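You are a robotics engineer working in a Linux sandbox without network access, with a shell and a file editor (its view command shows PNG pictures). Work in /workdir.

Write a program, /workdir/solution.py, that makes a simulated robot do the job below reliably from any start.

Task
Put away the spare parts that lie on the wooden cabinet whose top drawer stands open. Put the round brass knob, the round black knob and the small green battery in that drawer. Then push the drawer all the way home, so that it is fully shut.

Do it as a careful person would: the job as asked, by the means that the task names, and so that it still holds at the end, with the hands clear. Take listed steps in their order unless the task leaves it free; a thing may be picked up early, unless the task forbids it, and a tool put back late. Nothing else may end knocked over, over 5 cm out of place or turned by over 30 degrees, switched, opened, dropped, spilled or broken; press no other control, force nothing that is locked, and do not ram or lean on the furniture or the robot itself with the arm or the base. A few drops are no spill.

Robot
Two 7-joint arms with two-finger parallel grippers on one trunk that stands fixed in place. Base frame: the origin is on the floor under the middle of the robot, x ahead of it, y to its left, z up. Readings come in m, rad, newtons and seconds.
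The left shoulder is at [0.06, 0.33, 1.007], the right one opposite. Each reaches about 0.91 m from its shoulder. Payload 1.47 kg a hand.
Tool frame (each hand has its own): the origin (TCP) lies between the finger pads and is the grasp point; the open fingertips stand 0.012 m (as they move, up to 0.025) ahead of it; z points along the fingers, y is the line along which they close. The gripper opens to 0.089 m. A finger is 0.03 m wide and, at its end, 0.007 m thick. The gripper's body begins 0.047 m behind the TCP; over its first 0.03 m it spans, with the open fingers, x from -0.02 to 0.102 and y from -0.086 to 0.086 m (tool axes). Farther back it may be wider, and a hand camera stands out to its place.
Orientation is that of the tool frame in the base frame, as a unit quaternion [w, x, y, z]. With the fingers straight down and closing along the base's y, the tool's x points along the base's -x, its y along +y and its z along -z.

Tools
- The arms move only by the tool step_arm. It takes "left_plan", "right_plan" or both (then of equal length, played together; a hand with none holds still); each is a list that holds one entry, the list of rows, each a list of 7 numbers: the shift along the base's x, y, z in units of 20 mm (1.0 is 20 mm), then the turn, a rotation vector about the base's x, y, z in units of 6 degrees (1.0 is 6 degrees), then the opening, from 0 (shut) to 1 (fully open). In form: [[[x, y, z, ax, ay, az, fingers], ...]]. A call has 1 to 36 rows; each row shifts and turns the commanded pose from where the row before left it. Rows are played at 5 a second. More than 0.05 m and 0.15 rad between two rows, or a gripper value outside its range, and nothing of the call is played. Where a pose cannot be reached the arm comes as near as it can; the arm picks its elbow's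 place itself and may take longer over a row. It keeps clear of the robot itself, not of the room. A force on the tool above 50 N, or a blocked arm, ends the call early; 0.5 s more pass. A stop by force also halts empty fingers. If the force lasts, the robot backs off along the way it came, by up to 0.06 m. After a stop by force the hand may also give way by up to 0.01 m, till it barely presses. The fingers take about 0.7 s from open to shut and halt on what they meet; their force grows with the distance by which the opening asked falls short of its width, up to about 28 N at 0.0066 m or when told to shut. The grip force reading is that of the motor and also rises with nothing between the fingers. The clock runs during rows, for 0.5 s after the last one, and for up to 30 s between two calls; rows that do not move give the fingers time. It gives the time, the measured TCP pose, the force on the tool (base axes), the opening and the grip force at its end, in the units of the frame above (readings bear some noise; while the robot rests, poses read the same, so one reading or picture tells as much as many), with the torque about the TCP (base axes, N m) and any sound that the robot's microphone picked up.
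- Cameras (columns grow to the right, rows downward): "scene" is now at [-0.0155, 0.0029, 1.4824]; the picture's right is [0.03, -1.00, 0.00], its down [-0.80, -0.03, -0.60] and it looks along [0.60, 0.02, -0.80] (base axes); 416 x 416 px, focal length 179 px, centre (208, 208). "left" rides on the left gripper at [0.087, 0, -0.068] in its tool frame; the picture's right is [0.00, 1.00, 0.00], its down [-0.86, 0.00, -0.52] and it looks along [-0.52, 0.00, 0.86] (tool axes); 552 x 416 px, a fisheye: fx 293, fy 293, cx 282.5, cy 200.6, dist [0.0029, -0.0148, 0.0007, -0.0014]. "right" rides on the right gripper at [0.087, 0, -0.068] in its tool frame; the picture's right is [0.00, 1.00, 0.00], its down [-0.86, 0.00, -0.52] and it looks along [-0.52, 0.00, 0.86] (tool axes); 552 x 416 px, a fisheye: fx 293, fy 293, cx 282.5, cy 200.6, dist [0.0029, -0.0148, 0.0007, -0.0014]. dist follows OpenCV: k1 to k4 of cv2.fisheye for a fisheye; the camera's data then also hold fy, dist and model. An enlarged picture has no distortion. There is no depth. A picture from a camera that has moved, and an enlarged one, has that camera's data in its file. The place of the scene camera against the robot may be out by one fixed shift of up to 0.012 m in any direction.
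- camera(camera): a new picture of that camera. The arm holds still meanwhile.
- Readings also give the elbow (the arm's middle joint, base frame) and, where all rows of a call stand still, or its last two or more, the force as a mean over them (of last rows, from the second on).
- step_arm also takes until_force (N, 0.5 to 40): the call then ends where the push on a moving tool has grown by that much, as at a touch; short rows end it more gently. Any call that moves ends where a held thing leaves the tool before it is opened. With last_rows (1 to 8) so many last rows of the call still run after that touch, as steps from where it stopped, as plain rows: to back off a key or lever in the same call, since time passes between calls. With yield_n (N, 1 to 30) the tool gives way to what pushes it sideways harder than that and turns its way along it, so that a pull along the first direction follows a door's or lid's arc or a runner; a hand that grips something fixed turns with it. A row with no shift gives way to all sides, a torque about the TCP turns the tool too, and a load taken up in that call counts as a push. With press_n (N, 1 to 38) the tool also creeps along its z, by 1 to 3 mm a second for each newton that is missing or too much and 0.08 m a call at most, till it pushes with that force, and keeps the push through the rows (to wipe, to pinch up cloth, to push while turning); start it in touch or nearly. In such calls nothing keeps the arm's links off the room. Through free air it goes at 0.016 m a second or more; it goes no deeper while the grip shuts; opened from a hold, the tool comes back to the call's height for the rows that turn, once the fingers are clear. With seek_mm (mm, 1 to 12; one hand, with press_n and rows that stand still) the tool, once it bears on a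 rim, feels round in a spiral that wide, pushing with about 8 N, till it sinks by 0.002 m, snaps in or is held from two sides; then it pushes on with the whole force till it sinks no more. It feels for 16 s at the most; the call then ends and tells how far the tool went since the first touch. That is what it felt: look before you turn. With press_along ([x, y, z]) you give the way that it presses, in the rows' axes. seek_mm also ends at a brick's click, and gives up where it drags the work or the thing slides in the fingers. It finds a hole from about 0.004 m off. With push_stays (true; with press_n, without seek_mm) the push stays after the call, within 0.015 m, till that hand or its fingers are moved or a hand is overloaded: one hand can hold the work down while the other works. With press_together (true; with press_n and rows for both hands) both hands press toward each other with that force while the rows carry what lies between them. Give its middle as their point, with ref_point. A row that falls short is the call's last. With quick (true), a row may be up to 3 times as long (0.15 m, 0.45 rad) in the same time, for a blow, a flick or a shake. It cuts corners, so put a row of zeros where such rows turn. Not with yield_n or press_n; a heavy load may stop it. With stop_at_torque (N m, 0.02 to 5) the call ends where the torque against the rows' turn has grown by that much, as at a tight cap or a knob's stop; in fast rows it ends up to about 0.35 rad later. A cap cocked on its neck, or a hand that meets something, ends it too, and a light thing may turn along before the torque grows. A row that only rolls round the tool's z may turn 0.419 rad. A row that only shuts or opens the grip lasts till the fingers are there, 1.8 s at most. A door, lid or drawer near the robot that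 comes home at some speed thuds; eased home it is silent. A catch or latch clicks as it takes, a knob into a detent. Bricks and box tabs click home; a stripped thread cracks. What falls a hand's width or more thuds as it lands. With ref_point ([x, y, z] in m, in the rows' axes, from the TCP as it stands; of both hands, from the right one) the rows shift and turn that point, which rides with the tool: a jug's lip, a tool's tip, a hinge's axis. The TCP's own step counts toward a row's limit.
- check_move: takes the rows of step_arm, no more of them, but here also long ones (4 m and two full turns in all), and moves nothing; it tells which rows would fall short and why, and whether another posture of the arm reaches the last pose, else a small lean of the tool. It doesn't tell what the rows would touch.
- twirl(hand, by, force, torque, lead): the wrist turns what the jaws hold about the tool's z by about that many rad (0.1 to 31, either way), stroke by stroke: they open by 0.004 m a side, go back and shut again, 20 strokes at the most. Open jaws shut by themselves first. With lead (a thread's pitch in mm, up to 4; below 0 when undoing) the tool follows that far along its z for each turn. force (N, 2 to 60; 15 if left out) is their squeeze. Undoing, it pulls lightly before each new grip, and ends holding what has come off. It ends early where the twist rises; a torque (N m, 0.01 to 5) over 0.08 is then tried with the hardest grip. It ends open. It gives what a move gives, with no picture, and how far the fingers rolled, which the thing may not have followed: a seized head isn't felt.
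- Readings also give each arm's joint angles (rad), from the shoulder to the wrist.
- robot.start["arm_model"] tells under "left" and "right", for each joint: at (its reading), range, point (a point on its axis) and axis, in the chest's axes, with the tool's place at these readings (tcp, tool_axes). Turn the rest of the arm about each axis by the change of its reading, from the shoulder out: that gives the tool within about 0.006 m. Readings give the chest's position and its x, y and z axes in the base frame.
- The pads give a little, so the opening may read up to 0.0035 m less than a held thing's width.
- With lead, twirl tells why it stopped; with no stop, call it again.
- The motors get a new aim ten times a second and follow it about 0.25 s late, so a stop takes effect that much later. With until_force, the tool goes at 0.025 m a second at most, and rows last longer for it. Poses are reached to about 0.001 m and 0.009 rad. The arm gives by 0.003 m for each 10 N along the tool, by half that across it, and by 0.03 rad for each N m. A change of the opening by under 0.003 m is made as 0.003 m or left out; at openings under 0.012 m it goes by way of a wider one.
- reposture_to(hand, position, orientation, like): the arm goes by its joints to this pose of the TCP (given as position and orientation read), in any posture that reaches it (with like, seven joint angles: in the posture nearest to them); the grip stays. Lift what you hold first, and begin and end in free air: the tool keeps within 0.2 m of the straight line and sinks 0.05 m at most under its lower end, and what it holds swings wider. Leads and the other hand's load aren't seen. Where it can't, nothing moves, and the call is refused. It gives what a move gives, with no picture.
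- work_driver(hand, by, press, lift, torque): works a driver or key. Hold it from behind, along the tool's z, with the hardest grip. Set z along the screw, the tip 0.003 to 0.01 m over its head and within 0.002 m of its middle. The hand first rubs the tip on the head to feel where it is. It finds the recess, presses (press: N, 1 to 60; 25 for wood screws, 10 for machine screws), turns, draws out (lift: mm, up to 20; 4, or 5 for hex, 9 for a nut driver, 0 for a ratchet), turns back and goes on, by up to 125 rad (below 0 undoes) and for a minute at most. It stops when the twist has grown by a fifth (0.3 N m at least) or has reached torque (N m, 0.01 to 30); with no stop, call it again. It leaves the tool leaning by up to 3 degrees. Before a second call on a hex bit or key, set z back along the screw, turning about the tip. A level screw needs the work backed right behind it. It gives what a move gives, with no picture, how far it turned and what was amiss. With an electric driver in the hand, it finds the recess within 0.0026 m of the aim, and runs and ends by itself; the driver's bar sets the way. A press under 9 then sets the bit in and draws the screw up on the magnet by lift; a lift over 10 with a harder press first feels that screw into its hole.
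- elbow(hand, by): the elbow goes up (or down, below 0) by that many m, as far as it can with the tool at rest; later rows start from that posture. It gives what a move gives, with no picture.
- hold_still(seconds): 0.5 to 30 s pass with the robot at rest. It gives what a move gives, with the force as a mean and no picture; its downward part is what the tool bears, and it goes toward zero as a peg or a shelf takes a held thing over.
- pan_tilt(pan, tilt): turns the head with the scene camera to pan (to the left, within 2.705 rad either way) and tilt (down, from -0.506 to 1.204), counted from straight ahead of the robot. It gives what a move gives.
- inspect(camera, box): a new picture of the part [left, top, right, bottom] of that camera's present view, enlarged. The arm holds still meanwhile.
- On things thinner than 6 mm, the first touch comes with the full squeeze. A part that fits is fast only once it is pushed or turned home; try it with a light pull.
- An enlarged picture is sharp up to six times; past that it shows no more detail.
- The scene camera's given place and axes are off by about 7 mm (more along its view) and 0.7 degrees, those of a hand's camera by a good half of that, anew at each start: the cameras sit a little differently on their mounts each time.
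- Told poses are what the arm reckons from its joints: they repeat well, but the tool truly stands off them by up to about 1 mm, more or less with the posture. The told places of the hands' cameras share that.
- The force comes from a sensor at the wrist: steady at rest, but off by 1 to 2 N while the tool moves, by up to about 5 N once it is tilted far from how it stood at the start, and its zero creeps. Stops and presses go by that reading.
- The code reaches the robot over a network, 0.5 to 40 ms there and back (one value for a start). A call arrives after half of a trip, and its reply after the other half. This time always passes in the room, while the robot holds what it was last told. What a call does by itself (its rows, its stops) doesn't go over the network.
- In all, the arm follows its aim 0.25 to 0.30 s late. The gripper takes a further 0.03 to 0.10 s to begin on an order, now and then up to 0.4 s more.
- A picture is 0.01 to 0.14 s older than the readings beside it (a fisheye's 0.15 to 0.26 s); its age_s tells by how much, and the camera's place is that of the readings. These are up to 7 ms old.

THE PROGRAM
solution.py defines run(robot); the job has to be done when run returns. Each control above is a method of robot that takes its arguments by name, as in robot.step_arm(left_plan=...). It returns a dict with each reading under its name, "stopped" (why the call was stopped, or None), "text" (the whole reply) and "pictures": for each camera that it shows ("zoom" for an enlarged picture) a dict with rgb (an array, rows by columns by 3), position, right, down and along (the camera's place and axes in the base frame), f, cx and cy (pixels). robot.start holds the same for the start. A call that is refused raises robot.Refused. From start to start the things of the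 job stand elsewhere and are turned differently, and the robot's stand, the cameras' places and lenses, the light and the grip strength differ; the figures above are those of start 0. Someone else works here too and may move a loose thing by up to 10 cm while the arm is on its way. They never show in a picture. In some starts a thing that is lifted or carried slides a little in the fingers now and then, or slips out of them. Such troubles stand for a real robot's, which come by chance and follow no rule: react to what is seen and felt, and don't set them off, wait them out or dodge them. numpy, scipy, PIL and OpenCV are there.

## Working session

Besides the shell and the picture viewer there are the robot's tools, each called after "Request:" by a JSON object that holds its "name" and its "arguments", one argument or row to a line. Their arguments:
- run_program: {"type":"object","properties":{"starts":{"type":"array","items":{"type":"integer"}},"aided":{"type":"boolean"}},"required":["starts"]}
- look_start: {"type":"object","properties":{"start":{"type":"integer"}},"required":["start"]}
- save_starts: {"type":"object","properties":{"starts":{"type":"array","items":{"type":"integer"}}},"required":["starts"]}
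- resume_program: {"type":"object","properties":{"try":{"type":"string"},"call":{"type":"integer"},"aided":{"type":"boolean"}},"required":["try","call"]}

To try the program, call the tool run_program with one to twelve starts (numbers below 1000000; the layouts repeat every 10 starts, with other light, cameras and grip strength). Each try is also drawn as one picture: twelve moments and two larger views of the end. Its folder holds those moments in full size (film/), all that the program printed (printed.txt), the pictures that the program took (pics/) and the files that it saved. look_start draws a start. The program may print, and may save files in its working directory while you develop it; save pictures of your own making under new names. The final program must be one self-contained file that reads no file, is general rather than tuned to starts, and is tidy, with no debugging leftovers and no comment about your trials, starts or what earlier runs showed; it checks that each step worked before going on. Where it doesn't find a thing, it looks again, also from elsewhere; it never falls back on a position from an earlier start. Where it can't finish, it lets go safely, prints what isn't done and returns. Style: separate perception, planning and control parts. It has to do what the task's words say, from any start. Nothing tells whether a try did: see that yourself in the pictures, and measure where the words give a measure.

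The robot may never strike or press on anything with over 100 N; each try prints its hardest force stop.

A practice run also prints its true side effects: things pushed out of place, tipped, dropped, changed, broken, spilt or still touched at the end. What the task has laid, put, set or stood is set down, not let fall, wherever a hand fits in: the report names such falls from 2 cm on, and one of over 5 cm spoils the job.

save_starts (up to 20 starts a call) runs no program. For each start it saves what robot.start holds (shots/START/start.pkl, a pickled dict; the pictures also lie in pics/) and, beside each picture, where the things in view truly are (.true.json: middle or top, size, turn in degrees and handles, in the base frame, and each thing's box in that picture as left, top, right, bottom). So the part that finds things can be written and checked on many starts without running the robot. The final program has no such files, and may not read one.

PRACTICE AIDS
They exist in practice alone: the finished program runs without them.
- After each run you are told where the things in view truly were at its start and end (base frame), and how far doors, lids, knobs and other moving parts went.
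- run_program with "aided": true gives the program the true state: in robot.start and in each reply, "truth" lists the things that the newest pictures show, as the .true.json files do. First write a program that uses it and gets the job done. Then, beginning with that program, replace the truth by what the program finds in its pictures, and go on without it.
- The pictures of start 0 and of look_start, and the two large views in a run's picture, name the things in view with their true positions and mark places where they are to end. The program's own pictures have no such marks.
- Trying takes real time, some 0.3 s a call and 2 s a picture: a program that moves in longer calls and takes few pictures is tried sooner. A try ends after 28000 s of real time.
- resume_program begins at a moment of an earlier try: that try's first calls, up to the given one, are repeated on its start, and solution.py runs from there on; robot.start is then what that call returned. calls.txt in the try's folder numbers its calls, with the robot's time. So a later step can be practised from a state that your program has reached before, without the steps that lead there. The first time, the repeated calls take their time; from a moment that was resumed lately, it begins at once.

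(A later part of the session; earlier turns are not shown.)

```bash
cd /workdir; cat src/a_models.py src/b_perception.py
```

```text
"""Put the two knobs and the battery into the cabinet's open drawer and shut it.

The file has five parts: models (shapes and frames), perception (pictures to
places), planning (places to hand poses), control (poses to robot calls) and
the job that ties them together. Units are metres, radians and newtons.
"""

from collections import Counter
from dataclasses import dataclass, replace
from functools import cached_property
from itertools import product
from typing import NamedTuple

import cv2
import numpy as np
from scipy.spatial.transform import Rotation

# =============================================================================
# Models
# =============================================================================

UP = np.array([0.0, 0.0, 1.0])

# The robot.
SHOULDERS = {"left": np.array([0.06, 0.33, 1.007]), "right": np.array([0.06, -0.33, 1.007])}
ARM_LENGTH = 0.63  # shoulder to wrist, short of fully stretched
WRIST_BACK, WRIST_ASIDE = 0.247, 0.076  # the wrist's place behind and beside the TCP
BASE_PLATE_EDGE = 0.153  # the plate that carries the arms ends at this x
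FULL_OPENING = 0.0888
FINGER_HALF_WIDTH = 0.015
HAND_CAMERA = np.array([0.087, 0.0, -0.068])

# The cabinet's make. Its place, heading, exact height and opening are measured.
NOMINAL_HEIGHT = 0.876
TOP_DEPTH = 0.59
CABINET_HALF_WIDTH = 0.303
NEIGHBOUR_STRIP = 0.15  # the top runs on to the right, over the next cabinet
DRAWER_HALF_WIDTH = 0.245  # inside
DRAWER_DEPTH = 0.144  # from the cabinet's top down to the drawer's floor
FRONT_THICKNESS = 0.02
INNER_WALL = 0.015  # the drawer's own front wall, lower than the front and behind it
HANDLE_DROP = 0.028  # from the cabinet's top down to the handle's bar
HANDLE_LENGTH = 0.13


def heading(yaw):
    return np.array([np.cos(yaw), np.sin(yaw), 0.0])


def wrap(angle, period=2 * np.pi):
    return (angle + period / 2) % period - period / 2


def distance(one, other):
    return np.linalg.norm(one.position - other.position)


def fingertip_reach(opening):
    """How far the fingertips stand ahead of the TCP; they swing forward as they close."""
    link, link_aside = 0.055, 0.0355 - (FULL_OPENING - opening) / 2
    return np.sqrt(link**2 - link_aside**2) - 0.030


class Pose(NamedTuple):
    """A hand pose: fingers down, the camera's side facing `yaw` and raised by `tilt`."""

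    position: np.ndarray
    yaw: float
    tilt: float = 0.0

    @property
    def axes(self):
        x = heading(self.yaw) * np.cos(self.tilt) + UP * np.sin(self.tilt)
        z = heading(self.yaw) * np.sin(self.tilt) - UP * np.cos(self.tilt)
        return np.stack([x, np.cross(z, x), z], axis=1)

    def shifted(self, offset):
        return self._replace(position=self.position + offset)

    def at_height(self, z):
        return self.shifted((z - self.position[2]) * UP)

    def towards(self, other, share):
        return Pose(*(a + (b - a) * share for a, b in zip(self, other)))


@dataclass(frozen=True)
class Cabinet:
    """The cabinet's frame: u to the right, v the way the drawer shuts, w up."""

    origin: np.ndarray  # middle of the top's front edge
    yaw: float  # heading of v
    gap: float  # clear opening between the top's edge and the drawer's front
    handle_offset: float = 0.06  # from the inner face of that front to the handle's bar

    @property
    def axes(self):
        return np.array([heading(self.yaw - np.pi / 2), heading(self.yaw), UP])

    @property
    def inward(self):
        return heading(self.yaw)

    @property
    def height(self):
        return self.origin[2]

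    @property
    def handle(self):
        return self.point(0, -self.gap - self.handle_offset, -HANDLE_DROP)

    def point(self, u, v, w=0.0):
        return self.origin + np.stack(np.broadcast_arrays(u, v, w), axis=-1) @ self.axes

    def local(self, points):
        return (points - self.origin) @ self.axes.T


@dataclass(frozen=True, eq=False)
class Stance:
    """One way in which a part can rest, with its origin on the surface under the grip."""

    pieces: tuple  # convex point clouds
    period: float  # the turn after which it looks the same; 0 if it is round
    grips: tuple  # (turn of the hand against the part, width, drawback)
    grip_height: float
    tip_height: float = 0.003  # the fingertips stay this far above the surface


class Part(NamedTuple):
    name: str
    colour: str
    stances: tuple


class Sighting(NamedTuple):
    stance: Stance
    position: np.ndarray
    yaw: float
    quality: float = 0.0


def knob_stances():
    """A mushroom-shaped knob on its foot, on its head and on its side."""
    angles = np.linspace(0, 2 * np.pi, 20, endpoint=False)
    foot = [(0.0, 0.0072), (0.005, 0.0056)]
    stem = [(0.005, 0.0056), (0.016, 0.006)]
    head = [(0.016, 0.006), (0.021, 0.016), (0.026, 0.016), (0.0295, 0.0105), (0.032, 0.003)]
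    solids = [
        np.array([[r * np.cos(a), r * np.sin(a), z] for z, r in profile for a in angles])
        for profile in (foot, stem, head)
    ]

    def leaning(degrees):
        turn = Rotation.from_euler("y", degrees, degrees=True)
        pieces = [turn.apply(solid - 0.02 * UP) for solid in solids]
        lowest = min(piece[:, 2].min() for piece in pieces)
        return tuple(piece - lowest * UP for piece in pieces)

    def all_round(width):
        return tuple((turn, width, 0.0) for turn in np.radians(np.arange(0, 180, 10)))

    by_the_rim = tuple((np.radians(a), 0.032, abs(a) / 40) for a in (0, -8, 8, -16, 16))
    end_to_end = ((np.pi / 2, 0.036, 2.0),)
    return (
        Stance(leaning(0), 0.0, all_round(0.032), grip_height=0.023),
        Stance(leaning(180), 0.0, all_round(0.0144), grip_height=0.028, tip_height=0.016),
        Stance(leaning(70), 2 * np.pi, by_the_rim + end_to_end, grip_height=0.015),
    )


def block_stances(length, width, thickness):
    """A block on each of its three kinds of face."""

    def resting(long, short, tall):
        corners = np.array(list(product((-long / 2, long / 2), (-short / 2, short / 2), (0, tall))))
        grips = ((0.0, short, 0.0), (np.pi / 2, long, 1.5))
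        return Stance((corners,), np.pi, grips, grip_height=tall / 2)

    return (
        resting(length, width, thickness),
        resting(length, thickness, width),
        resting(width, thickness, length),
    )


PARTS = (
    Part("brass knob", "brass", knob_stances()),
    Part("black knob", "black", knob_stances()),
    Part("green battery", "green", block_stances(0.048, 0.026, 0.017)),
)


# =============================================================================
# Perception
# =============================================================================


class HandState(NamedTuple):
    position: np.ndarray
    axes: np.ndarray
    opening: float


class View:
    """A picture with its camera's geometry.

    For a hand camera, `hand` tells where the fingers are, and `mount_shift`
    corrects the camera's place (in tool axes).
    """

    def __init__(self, picture, hand=None, mount_shift=None):
        self.picture = picture
        self.hand = hand
        self.shape = picture["rgb"].shape[:2]
        self.axes = np.array([picture["right"], picture["down"], picture["along"]], float)
        self.position = np.array(picture["position"], float)
        if mount_shift is not None:
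            self.position += hand.axes @ mount_shift
        self.centre = np.array([picture["cx"], picture["cy"]], float)
        self.focal = np.array([picture["f"], picture.get("fy", picture["f"])], float)
        self.fisheye = picture.get("model") == "fisheye"

    def _distortion(self, angle):
        return np.polyval([*self.picture["dist"][::-1], 1.0], angle**2)

    def project(self, points):
        seen = (points - self.position) @ self.axes.T
        if self.fisheye:
            radius = np.maximum(np.hypot(seen[..., 0], seen[..., 1]), 1e-9)
            angle = np.minimum(np.arctan2(radius, seen[..., 2]), 1.4)
            scale = angle * self._distortion(angle) / radius
        else:
            scale = 1 / np.maximum(seen[..., 2], 1e-3)
        return self.centre + self.focal * seen[..., :2] * scale[..., None]

    def rays(self, pixels):
        flat = (np.asarray(pixels, float) - self.centre) / self.focal
        radius = np.maximum(np.linalg.norm(flat, axis=-1, keepdims=True), 1e-9)
        angle = radius if self.fisheye else np.arctan(radius)
        if self.fisheye:
            for _ in range(4):
                angle = radius / self._distortion(angle)
        return np.concatenate([flat / radius * np.sin(angle), np.cos(angle)], axis=-1) @ self.axes

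    @cached_property
    def all_rays(self):
        return self.rays(np.stack(np.indices(self.shape)[::-1], axis=-1))

    def on_level(self, z, pixels=None):
        """Where the rays of these pixels (of all, by default) meet the height z."""
        rays = self.all_rays if pixels is None else self.rays(pixels)
        return self.position + rays * (z - self.position[2]) / np.minimum(rays[..., 2:], -1e-6)

    def pixels_per_metre(self, point):
        return self.focal[0] / np.linalg.norm(point - self.position)

    @cached_property
    def tones(self):
        """Log brightness, log red over green and log blue over green."""
        rgb = cv2.GaussianBlur(self.picture["rgb"].astype(np.float32), (0, 0), 0.8) + 4
        log = np.log(rgb)
        return np.dstack([np.log(rgb.mean(axis=2)), log[..., 0] - log[..., 1], log[..., 2] - log[..., 1]])

    @cached_property
    def clear(self):
        """The pixels that show the room, not the hand itself or the lens's dark rim."""
        if self.hand is None:
            return np.ones(self.shape, bool)
        clear = (self.all_rays @ self.axes[2] > np.cos(0.97)).astype(np.uint8)
        for solid in hand_solids(self.hand.opening):
            outline = self.project(self.hand.position + solid @ self.hand.axes.T)
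            cv2.fillConvexPoly(clear, cv2.convexHull(np.round(outline).astype(np.int32)), 0)
        return clear.astype(bool)

    def sample(self, image, points):
        """The image's values at a grid of points; NaN where these are out of sight."""
        pixels = self.project(points).astype(np.float32)
        source = np.where(self.clear, image, np.nan).astype(np.float32)
        return cv2.remap(source, pixels[..., 0], pixels[..., 1], cv2.INTER_LINEAR, borderValue=np.nan)


def hand_solids(opening):
    """Convex solids, in tool axes, that enclose what the hand's camera sees of the hand."""
    tip, pad = fingertip_reach(opening), opening / 2 - 0.002

    def slab(half_x, y_from, y_to, z):
        return [[x, y, z] for x in (-half_x, half_x) for y in np.linspace(y_from, y_to, 4)]

    end = slab(0.017, pad, pad + 0.012, tip + 0.002) + slab(0.019, pad, pad + 0.022, tip - 0.035)
    links = slab(0.017, pad, pad + 0.042, tip - 0.04) + slab(0.02, 0.005, 0.09, -0.055)
    body = slab(0.024, -0.06, 0.06, -0.043) + slab(0.04, -0.06, 0.06, -0.09)
    fingers = [np.array(solid) * [1, side, 1] for solid in (end, links) for side in (-1, 1)]
    return [*fingers, np.array(body)]


def mount_shift_from_fingertips(view):
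    """How far the hand camera sits from its told place, or None if the tips don't show clearly."""
    hand = view.hand
    half_span = hand.opening / 2 + 0.0035
    middle = np.array([0.0135, 0.0, fingertip_reach(hand.opening) - 0.001])
    pixels = []
    for side in (-1, 1):
        tip = hand.position + hand.axes @ (middle + [0, side * half_span, 0])
        column, row = np.round(view.project(tip)).astype(int)
        left, top = column - 32, row - 30
        box = view.tones[top : top + 62, left : left + 64, 0]
        dark = box < np.median(box[:8]) - 0.4
        first = int(np.argmax(dark.sum(axis=1) >= 7))
        rows, columns = np.nonzero(dark[first : first + 8])
        if first < 6 or dark[: first - 3].any() or len(rows) < 70 or np.ptp(columns) > 24:
            return None
        pixels.append([left + columns.mean(), top + first])
    rays = view.rays(pixels) @ hand.axes
    tips = rays * 2 * half_span / (rays[1, 1] - rays[0, 1])
    shift = middle - tips.mean(axis=0) - (view.position - hand.position) @ hand.axes
    plausible = abs(pixels[0][1] - pixels[1][1]) <= 4 and np.linalg.norm(shift) < 0.018
    return shift if plausible else None


# ---- The cabinet ------------------------------------------------------------


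def spot_cabinet(view):
    """Find the open drawer roughly: a dark slot between light wood, with brass in front."""
    cell = 0.005
    steps = np.arange(-0.7, 0.7, cell)
    u, v = np.meshgrid(steps, steps)
    blue = view.tones[..., 2]
    brass = np.clip((cv2.blur(blue, (11, 11)) - blue) / 0.2, 0, 1)

    def band(image, width, v_from, v_to):
        """For each cell, the mean over a band that lies so far ahead of it."""
        size = (round(width / cell), max(1, round((v_to - v_from) / cell)))
        return np.roll(cv2.blur(image, size), -round((v_from + v_to) / 2 / cell), axis=0)

    best_score, best = 0.45, None
    for yaw in np.radians(np.arange(-90, 91, 3)):
        frame = Cabinet(np.array([0.55, 0.0, NOMINAL_HEIGHT]), yaw, 0.0)
        grid = frame.point(u, v)
        light = view.sample(view.tones[..., 0], grid)
        barred = np.isnan(light) | (grid[..., 0] < BASE_PLATE_EDGE - 0.03) | (np.abs(v) > 0.68)
        barred, light = barred.astype(np.float32), np.nan_to_num(light)
        shine = np.nan_to_num(view.sample(brass, frame.point(u, v, -HANDLE_DROP)))
        top = band(light, 0.44, 0.0, 0.04)
        unevenness = np.sqrt(np.abs(band(light**2, 0.44, 0.02, 0.25) - band(light, 0.44, 0.02, 0.25) ** 2))
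        for gap in np.arange(0.08, 0.25, 0.01):
            slot = band(light, 0.44, -gap, -0.01)
            front = band(light, 0.44, -gap - 0.02, -gap)
            handle = band(shine, HANDLE_LENGTH, -gap - 0.07, -gap - 0.045)
            contrast = np.minimum(np.minimum(top, front) - slot - np.abs(top - front) / 2, 1.2)
            score = contrast * np.minimum(0.3 + 3 * handle, 1.5) - unevenness
            score[band(barred, 0.44, -gap - 0.03, 0.1) > 0.002] = 0
            at = np.unravel_index(np.argmax(score), score.shape)
            if score[at] > best_score:
                best_score, best = score[at], Cabinet(frame.point(u[at], v[at]), yaw, gap)
    return best


def trace_edge(view, cabinet, near_v, sign):
    """Fit v = offset + slope * u to the edge where brightness rises (+1) or falls (-1) along v."""
    us, vs = np.arange(-0.2, 0.2, 0.002), near_v + np.arange(-0.05, 0.05, 0.0005)
    light = view.sample(view.tones[..., 0], cabinet.point(*np.meshgrid(us, vs)))
    rise = np.nan_to_num(sign * (light[8:] - light[:-8]))
    sharp = rise.max(axis=0) > 0.25
    if sharp.sum() < 50:
        return None
    us, vs = us[sharp], vs[4:-4][rise.argmax(axis=0)][sharp]
    half = len(us) // 2
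    slopes = (vs[half : 2 * half] - vs[:half]) / (us[half : 2 * half] - us[:half])
    misses = np.abs(vs - vs[:half, None] - slopes[:, None] * (us - us[:half, None]))
    on_line = misses[np.argmax((misses < 0.0015).sum(axis=1))] < 0.0015
    if on_line.sum() < 50:
        return None
    slope, offset = np.polyfit(us[on_line], vs[on_line], 1)
    return offset, slope


def trace_handle(view, cabinet):
    """The middle (u, v) of the handle's bar, or None."""
    cell = 0.001
    us = np.arange(-0.16, 0.16, cell)
    vs = cabinet.local(cabinet.handle)[1] + np.arange(-0.06, 0.06, cell)
    blue = view.sample(view.tones[..., 2], cabinet.point(*np.meshgrid(us, vs), -HANDLE_DROP))
    brass = (blue < top_surface(view, cabinet).reference[2] - 0.3).astype(np.uint8)
    brass = cv2.morphologyEx(brass, cv2.MORPH_CLOSE, np.ones((5, 5), np.uint8))
    count, labels, stats, _ = cv2.connectedComponentsWithStats(brass)
    fitting = [k for k in range(1, count) if abs(stats[k, 2] * cell / HANDLE_LENGTH - 1) < 0.2]
    if not fitting:
        return None
    label = max(fitting, key=lambda k: stats[k, 4])
    left, length = stats[label, 0], stats[label, 2]
    bar_rows = np.nonzero(labels[:, left + length // 4 : left + 3 * length // 4] == label)[0]
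    return us[left] + (length - 1) * cell / 2, vs[0] + np.median(bar_rows) * cell


def measure_cabinet(edge_view, front_view, rough):
    """Refine the cabinet from views over the top's edge and over the drawer's front."""
    edge = trace_edge(edge_view, rough, 0.0, +1)
    if edge is None:
        return None
    cabinet = Cabinet(rough.point(0, edge[0]), rough.yaw + np.arctan(edge[1]), rough.gap)
    gap = measure_gap(front_view, cabinet)
    bar = None if gap is None else trace_handle(front_view, replace(cabinet, gap=gap))
    if bar is None or not 0.03 < -bar[1] - gap < 0.09:
        return None
    return Cabinet(cabinet.point(bar[0], 0), cabinet.yaw, gap, -bar[1] - gap)


def measure_gap(view, cabinet):
    """How far the drawer stands open, from a view over its front; None if that doesn't show."""
    front = trace_edge(view, cabinet, -cabinet.gap, -1)
    return None if front is None or abs(front[1]) > 0.04 else -front[0]


def measure_slit(view, cabinet):
    """The width of the dark slit behind a drawer's front that is home or nearly so."""
    cell = 0.0005
    grid = cabinet.point(*np.meshgrid(np.arange(-0.06, 0.06, 0.002), np.arange(-0.014, 0.008, cell)))
    light = np.median(view.sample(view.tones[..., 0], grid), axis=1)
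    return cell * np.sum(~(light > top_surface(view, cabinet).reference[0] - 0.35))


# ---- The parts --------------------------------------------------------------


def grown(mask, pixels):
    disc = cv2.getStructuringElement(cv2.MORPH_ELLIPSE, (2 * pixels + 1, 2 * pixels + 1))
    return cv2.dilate(mask.astype(np.uint8), disc) > 0


class Surface:
    """What a view shows of a level wooden surface, with colours measured against that wood.

    `region` holds the pixels that show the surface, `fringe` those beside it into
    which a part may jut.
    """

    def __init__(self, view, height, region, fringe=False, shaded=False):
        self.view, self.height, self.shaded = view, height, shaded
        self.region = region & view.clear
        self.searched = (region | fringe) & view.clear
        wood = view.tones[self.region] if self.region.sum() > 500 else view.tones[view.clear]
        self.reference = np.median(wood, axis=0)

    @cached_property
    def colours(self):
        light, red, blue = np.moveaxis(self.view.tones - self.reference, -1, 0)
        green, brass, other = red < -0.22, (blue < -0.25) & (red > -0.15) & (red < 0.35), red > 0.35
        # Shadows on wood are dark but warm; a black thing is cool, also where it shines.
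        warmth = 3 * (red - blue)
        if self.shaded:
            dark = cv2.GaussianBlur(warmth + 0.6 * light, (0, 0), 2.0) < -0.42
        else:
            matt = (warmth + light < -0.7) & (light < -0.3) & (warmth < 0)
            dark = matt | (grown(matt, 5) & (warmth - np.abs(light) < -0.7))
            dark = ~grown(~grown(dark, 4), 4)
        coloured = ~grown(~(green | brass | other), 1)
        black = dark & ~grown(coloured, 4)
        masks = {"green": green, "brass": brass, "black": black, "other": other}
        return {name: mask & self.searched for name, mask in masks.items()}

    def clutter(self, without=None):
        """Points on everything that lies here, but for the thing sighted as `without`."""
        mask = np.any(list(self.colours.values()), axis=0) & self.region
        if without is not None:
            mask &= ~self._silhouette(without, grown_by=0.006)
        mask = cv2.morphologyEx(mask.astype(np.uint8), cv2.MORPH_OPEN, np.ones((3, 3)))
        points = self.view.on_level(self.height + 0.01, np.argwhere(mask)[:, ::-1])
        return np.unique(np.round(points / 0.002), axis=0) * 0.002

    def still_shows(self, part, sighting):
        """Whether the part's colour fills the place where it was sighted."""
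        place = self._silhouette(sighting) & self.searched
        return self.colours[part.colour][place].sum() >= 0.55 * place.sum()

    def find(self, part):
        """The best fit of the part's shape to a patch of its colour, or None."""
        mask = cv2.morphologyEx(self.colours[part.colour].astype(np.uint8), cv2.MORPH_CLOSE, np.ones((3, 3)))
        evidence = np.where(mask > 0, 1.0, np.where(self.searched, -1.0, 0.0)).astype(np.float32)
        _, labels, stats, centres = cv2.connectedComponentsWithStats(mask)
        fits = []
        for label in 1 + np.argsort(-stats[1:, 4])[:8]:
            point = self.view.on_level(self.height + 0.015, centres[label])
            area = stats[label, 4] / self.view.pixels_per_metre(point) ** 2
            if 1.5e-4 < area < 3.5e-3 and self.region[labels == label].mean() > 0.1:
                fits.append(self._fit(evidence, part, point - 0.015 * UP))
        best = max(fits, key=lambda fit: fit.quality, default=None)
        return best if best is not None and best.quality > 0.55 else None

    def _outlines(self, sighting):
        turn = Rotation.from_rotvec(sighting.yaw * UP).as_matrix()
        return [self.view.project(sighting.position + piece @ turn.T) for piece in sighting.stance.pieces]

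    def _silhouette(self, sighting, grown_by=0.0):
        mask = np.zeros(self.view.shape, np.uint8)
        for outline in self._outlines(sighting):
            cv2.fillConvexPoly(mask, cv2.convexHull(np.round(outline).astype(np.int32)), 1)
        return grown(mask, round(grown_by * self.view.pixels_per_metre(sighting.position)))

    def _fit(self, evidence, part, near):
        def best(guesses):
            return max((self._slide(evidence, guess) for guess in guesses), key=lambda fit: fit[0])

        scores, fits = [], []
        for stance in part.stances:
            yaws = np.arange(0, stance.period or 1e-3, np.radians(15))
            _, rough = best(Sighting(stance, near, yaw) for yaw in yaws)
            turns = np.radians(np.arange(-10, 11, 2)) if stance.period else [0.0]
            score, fit = best(rough._replace(yaw=rough.yaw + turn) for turn in turns)
            scores.append(score)
            fits.append(fit)
        scores[0] *= 1.07  # in doubt, it rests in its usual way
        return fits[np.argmax(scores)]

    def _slide(self, evidence, guess):
        """Slide the guess's silhouette to where it covers the most evidence: (score, sighting)."""
        view, outlines = self.view, self._outlines(guess)
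        middle = guess.position + guess.stance.grip_height * UP
        scale = view.pixels_per_metre(middle)
        play, rim = int(0.015 * scale) + 2, int(0.004 * scale) + 2
        corner = np.floor(np.vstack(outlines).min(axis=0)) - rim
        size = (np.ceil(np.vstack(outlines).max(axis=0)) + rim - corner).astype(int)
        shape = np.zeros(size[::-1] * 4, np.uint8)
        for outline in outlines:
            fine = np.round((outline - corner) * 4 + 1.5).astype(np.int32)
            cv2.fillConvexPoly(shape, cv2.convexHull(fine), 255)
        shape = cv2.resize(shape, tuple(size), interpolation=cv2.INTER_AREA).astype(np.float32) / 255
        to_window = np.float32([[1, 0, play - corner[0]], [0, 1, play - corner[1]]])
        window = cv2.warpAffine(evidence, to_window, tuple(size + 2 * play))
        _, score, _, (x, y) = cv2.minMaxLoc(cv2.matchTemplate(window, shape, cv2.TM_CCORR))
        found = window[y : y + size[1], x : x + size[0]] > 0
        overlap = (shape * found).sum()
        quality = overlap / (shape.sum() + found.sum() - overlap)
        moved = view.on_level(middle[2], view.project(middle) + [x - play, y - play])
        return score, guess._replace(position=guess.position + moved - middle, quality=quality)


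def top_surface(view, cabinet):
    margin = 0.012 if view.hand is None else 0.004
    u, v, _ = np.moveaxis(cabinet.local(view.on_level(cabinet.height)), -1, 0)
    across = (u > margin - CABINET_HALF_WIDTH) & (u < CABINET_HALF_WIDTH + NEIGHBOUR_STRIP)
    region = across & (v > margin) & (v < TOP_DEPTH - 0.015)
    over_drawer = (np.abs(u) < DRAWER_HALF_WIDTH) & (v > -0.03) & (v <= margin)
    return Surface(view, cabinet.height, region, fringe=over_drawer & (view.hand is not None))


def drawer_surface(view, cabinet):
    region = np.ones(view.shape, bool)
    for drop in (0.0, 0.03):
        u, v, _ = np.moveaxis(cabinet.local(view.on_level(cabinet.height - drop)), -1, 0)
        region &= (np.abs(u) < DRAWER_HALF_WIDTH - 0.005) & (v > 0.003 - cabinet.gap) & (v < -0.003)
    return Surface(view, cabinet.height - DRAWER_DEPTH, region, shaded=True)


def box_round_top(view, cabinet):
    """The square [left, top, right, bottom] of the view that holds the cabinet's top."""
    corners = view.project(cabinet.point(*np.meshgrid([-0.33, 0.43], [-0.03, TOP_DEPTH]))).reshape(-1, 2)
    size = min(np.ptp(corners, axis=0).max(), *view.shape)
    middle = (corners.min(axis=0) + corners.max(axis=0)) / 2
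    corner = np.clip(middle - size / 2, 0, np.array(view.shape[::-1]) - size)
    return [int(x) for x in (*corner, *(corner + size))]


def turn_between(before, after):
    period = before.stance.period
    return wrap(after.yaw - before.yaw, period) if period else 0.0


def has_stayed(before, after):
    """Whether two sightings show the part lying in the same way at the same place."""
    same_way = after.stance is before.stance and abs(turn_between(before, after)) < np.radians(12)
    return same_way and distance(before, after) < 0.006
```

```bash
cd /workdir; cat src/c_planning.py src/d_control.py
```

```text
# =============================================================================
# Planning
# =============================================================================

LOOK_TILT = np.radians(30)  # points the hand's camera straight down
TILTS = np.radians(np.arange(0, 61, 5))
LIFT = 0.04  # a part is carried this far above the top
CLEAR_HEIGHT = 0.08  # with the TCP this far above the top, the hand passes over everything on it
NEEDED_GAP, ROOMY_GAP = 0.144, 0.18  # openings of the drawer for the hand to fit in


class Grasp(NamedTuple):
    side: str
    pose: Pose
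    width: float
    opening: float

    @property
    def hover(self):
        return self.pose.shifted(-0.05 / np.cos(self.pose.tilt) * self.pose.axes[:, 2])

    @property
    def lifted(self):
        return self.pose.shifted(LIFT * UP)


class Route(NamedTuple):
    """The way of a part into the drawer; it leads over the top or the drawer throughout."""

    brink: Pose
    above: Pose
    entry: Pose
    floor: Pose


def nearer_side(point):
    return min(SHOULDERS, key=lambda side: np.linalg.norm(point - SHOULDERS[side]))


def outward(side, point):
    """The yaw that leaves the wrist the most room to turn either way."""
    offset = point - SHOULDERS[side]
    return np.arctan2(offset[1], offset[0])


def handiest_yaw(side, point, yaws):
    return outward(side, point) + min((wrap(yaw - outward(side, point)) for yaw in yaws), key=abs)


def within_reach(side, *poses):
    def stretch(pose):
        fingers = pose.axes[:, 2]
        wrist = pose.position - WRIST_BACK * fingers - SHOULDERS[side]
        along = wrist @ fingers
        return np.hypot(np.linalg.norm(wrist - along * fingers) - WRIST_ASIDE, along)

    return all(stretch(pose) < ARM_LENGTH for pose in poses)


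def rest_pose(side):
    """A pose beside the robot, out of the head's view and of the other arm's way."""
    sign = np.sign(SHOULDERS[side][1])
    return Pose(np.array([0.33, sign * 0.55, 1.12]), sign * 0.68)


def retreat_pose(side, pose):
    """A pose near the shoulder, from which the arm can swing to rest clear of the furniture."""
    yaw = outward(side, pose.position)
    return Pose(SHOULDERS[side] + 0.42 * heading(yaw) + 0.06 * UP, yaw)


# ---- Looking ----------------------------------------------------------------


def camera_pose(place, yaw, tilt=LOOK_TILT):
    return Pose(place - Pose(place, yaw, tilt).axes @ HAND_CAMERA, yaw, tilt)


def look_down_pose(side, cabinet, point, height=0.21):
    """Looks down on the point, from as nearly above it as the arm reaches and the wall allows."""
    u, v, _ = cabinet.local(point)
    target = cabinet.point(u, min(v, TOP_DEPTH - 0.13))
    yaw = outward(side, target)
    poses = [
        camera_pose(target - back * heading(yaw) + height * UP, yaw, LOOK_TILT + np.arctan2(back, height))
        for back in np.arange(0, 0.2, 0.02)
    ]
    return next((pose for pose in poses if within_reach(side, pose)), poses[-1])


def drawer_look_pose(cabinet, v, height=0.25):
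    """Looks down from above the drawer's middle line, with the drawer across the picture."""
    return camera_pose(cabinet.point(0, v, height), cabinet.yaw)


def search_spots(cabinet):
    """Points from above which the hand's camera sees the whole top between them."""
    spots = ((0.0, 0.2), (-0.15, 0.14), (-0.15, 0.4), (0.12, 0.38), (0.2, 0.12))
    return [cabinet.point(u, v) for u, v in spots]


def touch_poses(side, cabinet, clutter):
    """Poses over bare spots of the top, the barest first."""
    spots = [cabinet.point(u, v, CLEAR_HEIGHT) for u in np.arange(-0.2, 0.21, 0.05) for v in (0.03, 0.08)]
    poses = [Pose(spot, outward(side, spot)) for spot in spots]

    def merit(pose):
        room = np.linalg.norm((clutter - pose.position)[:, :2], axis=1).min(initial=0.09)
        return room - 0.05 * np.linalg.norm(pose.position - cabinet.origin)

    return sorted((pose for pose in poses if within_reach(side, pose)), key=merit, reverse=True)


# ---- The drawer -------------------------------------------------------------


def handle_pose(side, cabinet):
    """Has the handle's bar between the fingers' ends."""
    yaw = handiest_yaw(side, cabinet.handle, cabinet.yaw + np.radians([-90, 90]))
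    return Pose(cabinet.handle + 0.011 * UP, yaw)


def extra_pull(cabinet):
    """How much farther to open the drawer for the hand, short of the robot's own plate."""
    corners = cabinet.point(np.array([-1, 1]) * CABINET_HALF_WIDTH, -cabinet.gap - FRONT_THICKNESS)
    room = (corners[:, 0].min() - BASE_PLATE_EDGE - 0.004) / max(np.cos(cabinet.yaw), 0.1)
    return min(ROOMY_GAP - cabinet.gap, room)


def plan_routes(side, cabinet, start, taken):
    """Ways from `start` to free places on the drawer's floor, the best first."""
    middle_v = (INNER_WALL - cabinet.gap) / 2
    yaw = handiest_yaw(side, cabinet.point(0, middle_v), cabinet.yaw + np.radians([-65, 65]))
    camera_side = np.sign(heading(yaw) @ cabinet.axes[0])
    start_u, _, carry_w = cabinet.local(start.position)
    carry_w += 0.02 * np.sin(start.tilt)  # set upright, a slanted hand's load hangs lower
    ranked = []
    for u in camera_side * np.arange(-0.17, 0.125, 0.029):
        above = Pose(cabinet.point(u, middle_v, carry_w), yaw)
        entry, floor = above.at_height(cabinet.height), above.at_height(cabinet.height - DRAWER_DEPTH)
        brinks = (Pose(cabinet.point(u, 0.045, carry_w), yaw, tilt) for tilt in TILTS)
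        brink = next((pose for pose in brinks if within_reach(side, pose)), None)
        if brink is not None and within_reach(side, above, floor):
            room = min((np.linalg.norm(place - floor.position) for place in taken), default=np.inf)
            cost = abs(u - start_u) + 2 * brink.tilt / np.pi + 20 * max(0.085 - room, 0)
            ranked.append((cost, Route(brink, above, entry, floor)))
    return [route for _, route in sorted(ranked, key=lambda entry: entry[0])]


# ---- Grasping ---------------------------------------------------------------


def grasp_pose(sighting, yaw, tilt, width):
    """Puts the middle of the pads on the part, with the fingertips just off the surface."""
    pose = Pose(sighting.position, yaw, tilt)
    across, back = np.meshgrid(np.linspace(-1, 1, 11) * FINGER_HALF_WIDTH, np.linspace(0, 0.036, 13))
    pad = np.outer(across, pose.axes[:, 0]) + np.outer(fingertip_reach(width) - back, pose.axes[:, 2])
    height = sighting.stance.tip_height - pad[:, 2].min()
    nearness = np.exp(-(((pad[:, 2] + height - sighting.stance.grip_height) / 0.003) ** 2))
    middle = nearness @ pad / nearness.sum()
    return pose.shifted([-middle[0], -middle[1], height])


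def clearance(grasp, clutter):
    """The least distance from the open hand to the clutter; below zero where they overlap."""
    points = np.vstack([clutter - 0.005 * UP, clutter + 0.02 * UP])
    x, y, z = ((points - grasp.pose.position) @ grasp.pose.axes).T
    tip, half_opening = fingertip_reach(grasp.width), grasp.opening / 2
    boxes = ((0.016, half_opening + 0.012, tip), (0.016, half_opening + 0.04, tip - 0.035), (0.04, 0.086, -0.047))
    gaps = [np.max([np.abs(x) - half_x, np.abs(y) - half_y, z - front], axis=0) for half_x, half_y, front in boxes]
    return np.min(gaps, initial=np.inf)


def clear_of_wall(pose, cabinet):
    extremes = np.array([[0.11, -0.03, -0.068], [0.11, 0.03, -0.068], [0, -0.08, -0.03], [0, 0.08, -0.03]])
    return cabinet.local(pose.position + extremes @ pose.axes.T)[:, 1].max() < TOP_DEPTH - 0.015


def possible_grasps(side, sighting, cabinet):
    """Each (grasp, drawback) that the arm reaches, with the hand as upright as it can be."""
    radial = outward(side, sighting.position)
    for (turn, width, drawback), flip in product(sighting.stance.grips, (0, np.pi)):
        swivel = wrap(sighting.yaw + turn + flip - radial)
        if abs(swivel) > np.radians(115):
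            continue
        for tilt in TILTS:
            grasp = Grasp(side, grasp_pose(sighting, radial + swivel, tilt, width), width, 0.0)
            if within_reach(side, grasp.pose, grasp.hover, grasp.lifted) and clear_of_wall(grasp.pose, cabinet):
                awkwardness = drawback + tilt / np.radians(15) + abs(swivel) / np.radians(70)
                yield grasp._replace(opening=max(width, 0.026) + 0.028), awkwardness
                yield grasp._replace(opening=width + 0.014), awkwardness + 1.0
                break


def plan_grasps(sighting, clutter, cabinet, active_side, failed):
    """Grasps with either hand, the best first; those like one that has failed come later."""

    def cost(entry):
        grasp, drawback = entry
        crowding = max(0.01 - clearance(grasp, clutter), 0) / 0.0025
        alike = sum(old.side == grasp.side and abs(old.pose.yaw - grasp.pose.yaw) < 0.4 for old in failed)
        return drawback + crowding + alike + (grasp.side != active_side)

    entries = [entry for side in SHOULDERS for entry in possible_grasps(side, sighting, cabinet)]
    return [grasp for grasp, _ in sorted(entries, key=cost)]


def corrected(grasp, before, after):
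    """The same grasp, for the part as it is sighted now."""
    yaw = grasp.pose.yaw + turn_between(before, after)
    return grasp._replace(pose=grasp_pose(after, yaw, grasp.pose.tilt, grasp.width))


# =============================================================================
# Control
# =============================================================================

ROW_TIME, MAX_ROWS = 0.2, 36
SHIFT_UNIT, TURN_UNIT = 0.02, np.radians(6)
TURN_PER_ROW = 0.13
REST_JOINTS = [-0.68, -0.42, 0.0, 2.0, 0.0, 1.55, 0.0]  # each joint near the middle of its range
LIGHT_TOUCH, FIRM_TOUCH = 4.0, 10.0


class Setback(Exception):
    """A step hasn't worked; it may be tried again once the hand is clear."""


class Blocked(Setback):
    """The arm didn't get where it was sent."""


def require(condition, complaint):
    if not condition:
        raise Setback(complaint)


class Rig:
    """The robot with its newest readings. One arm works at a time; the other rests aside."""

    def __init__(self, robot):
        self.robot = robot
        self.readings = dict(robot.start)
        self.reply = {}
        self.arms = {side: Arm(self, side) for side in SHOULDERS}
        self.active = self.arms["right"]

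    def call(self, name, **arguments):
        self.reply = getattr(self.robot, name)(**arguments)
        self.readings.update(self.reply)
        return self.reply

    def take(self, side):
        for arm in self.arms.values():
            if arm.side != side:
                arm.rest()
        self.active = self.arms[side]
        return self.active

    def rest_arms(self):
        for arm in self.arms.values():
            arm.rest()

    def turn_head(self, pan, tilt):
        self.call("pan_tilt", pan=pan, tilt=tilt)
        self.call("hold_still", seconds=0.5)

    def head_view(self):
        return View(self.call("camera", camera="scene")["pictures"]["scene"])

    def enlarged_head_view(self, box):
        return View(self.call("inspect", camera="scene", box=box)["pictures"]["zoom"])

    def heard(self, sound):
        return sound in str(self.reply.get("heard", ""))


class Arm:
    def __init__(self, rig, side):
        self.rig, self.side = rig, side
        self.asked_opening = FULL_OPENING
        self.resting = False
        self.mount_shifts = []

    @property
    def state(self):
        position, (w, x, y, z), opening = (
            self.rig.readings[f"{self.side}_{name}"] for name in ("position", "orientation", "width")
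        )
        return HandState(np.array(position), Rotation.from_quat([x, y, z, w]).as_matrix(), opening)

    @property
    def pose(self):
        position, axes, _ = self.state
        yaw = handiest_yaw(self.side, position, [np.arctan2(axes[0, 1], -axes[1, 1])])
        return Pose(position, yaw, np.arctan2(axes[2, 0], -axes[2, 2]))

    @property
    def holding(self):
        return self.asked_opening == 0 and self.state.opening > 0.005

    def _row(self, shift=np.zeros(3), turn=np.zeros(3)):
        row = [*shift / SHIFT_UNIT, *turn / TURN_UNIT, min(self.asked_opening / FULL_OPENING, 1)]
        return [float(x) for x in row]

    def _rows(self, poses, steps):
        """Rows that lead from the present pose through `poses`, in so many steps to each."""
        rows, start, last = [], self.pose, self.state
        for end in poses:
            for step in range(1, steps + 1):
                pose = start.towards(end, step / steps)
                turn = Rotation.from_matrix(pose.axes @ last.axes.T).as_rotvec()
                rows.append(self._row(pose.position - last.position, turn))
                last = pose
            start = end
        return rows

    def _send(self, name, rows, **options):
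        return self.rig.call(name, **{f"{self.side}_plan": [rows]}, **options)

    def can_follow(self, *poses):
        return "fall short" not in self._send("check_move", self._rows(poses, MAX_ROWS // len(poses)))["text"]

    def move(self, pose, speed=0.15, guard=None):
        """Move straight; with `guard`, only till a push of so many newtons. Tells why it stopped short."""
        start = self.pose
        turn = np.hypot(pose.yaw - start.yaw, pose.tilt - start.tilt)
        steps = np.ceil(max(distance(start, pose) / (speed * ROW_TIME), turn / TURN_PER_ROW, 1))
        options = {} if guard is None else {"until_force": guard}
        self.resting = False
        return self._send("step_arm", self._rows([pose], min(int(steps), MAX_ROWS)), **options)["stopped"]

    def feel(self, pose, force=LIGHT_TOUCH, speed=0.02):
        """Move slowly, till the hand is there or meets something. Tells whether it met something."""
        return bool(self.move(pose, speed, force))

    def travel(self, pose, opening=None):
        """Move through free air."""
        if opening is not None:
            self.asked_opening = opening
        if self.move(pose) or distance(self.pose, pose) > 0.02:
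            raise Blocked(f"the {self.side} hand didn't get where it was sent")

    def carry(self, pose, guard=None):
        """Move with a part in the hand, and go on where that only shifted in the fingers."""
        for _ in range(4):
            stopped = self.move(pose, 0.1 if guard is None else 0.02, guard)
            require(self.holding, "it slipped out of the fingers")
            if "left the tool" not in (stopped or ""):
                break
        if guard is None and distance(self.pose, pose) > 0.006:
            raise Blocked(f"the {self.side} hand didn't get where it was sent")

    def grip(self, opening):
        self.asked_opening = opening
        self._send("step_arm", [self._row()])

    def release(self):
        self.grip(min(max(self.state.opening, 0.032) + 0.01, FULL_OPENING))

    def rest(self):
        if self.resting:
            return
        retreat, rest = retreat_pose(self.side, self.pose), rest_pose(self.side)
        if self.pose.position[2] < retreat.position[2]:
            self.move(retreat)
        x, y, z, w = Rotation.from_matrix(rest.axes).as_quat().tolist()
        goal = {"position": rest.position.tolist(), "orientation": [w, x, y, z], "like": REST_JOINTS}
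        try:
            self.rig.call("reposture_to", hand=self.side, **goal)
        except self.rig.robot.Refused:
            self.move(rest)
        if distance(self.pose, rest) > 0.05:
            raise Blocked(f"the {self.side} arm didn't get out of the way")
        self.resting = True

    def look(self):
        """A picture of the hand's camera; the open fingertips in it tell where that camera sits."""
        self.rig.call("hold_still", seconds=0.5)
        picture = self.rig.call("camera", camera=self.side)["pictures"][self.side]
        if self.state.opening > 0.05:
            shift = mount_shift_from_fingertips(View(picture, self.state))
            if shift is not None:
                self.mount_shifts.append(shift)
        return View(picture, self.state, np.median(self.mount_shifts, axis=0) if self.mount_shifts else None)

    def look_from(self, pose):
        self.travel(pose, FULL_OPENING)
        return self.look()
```

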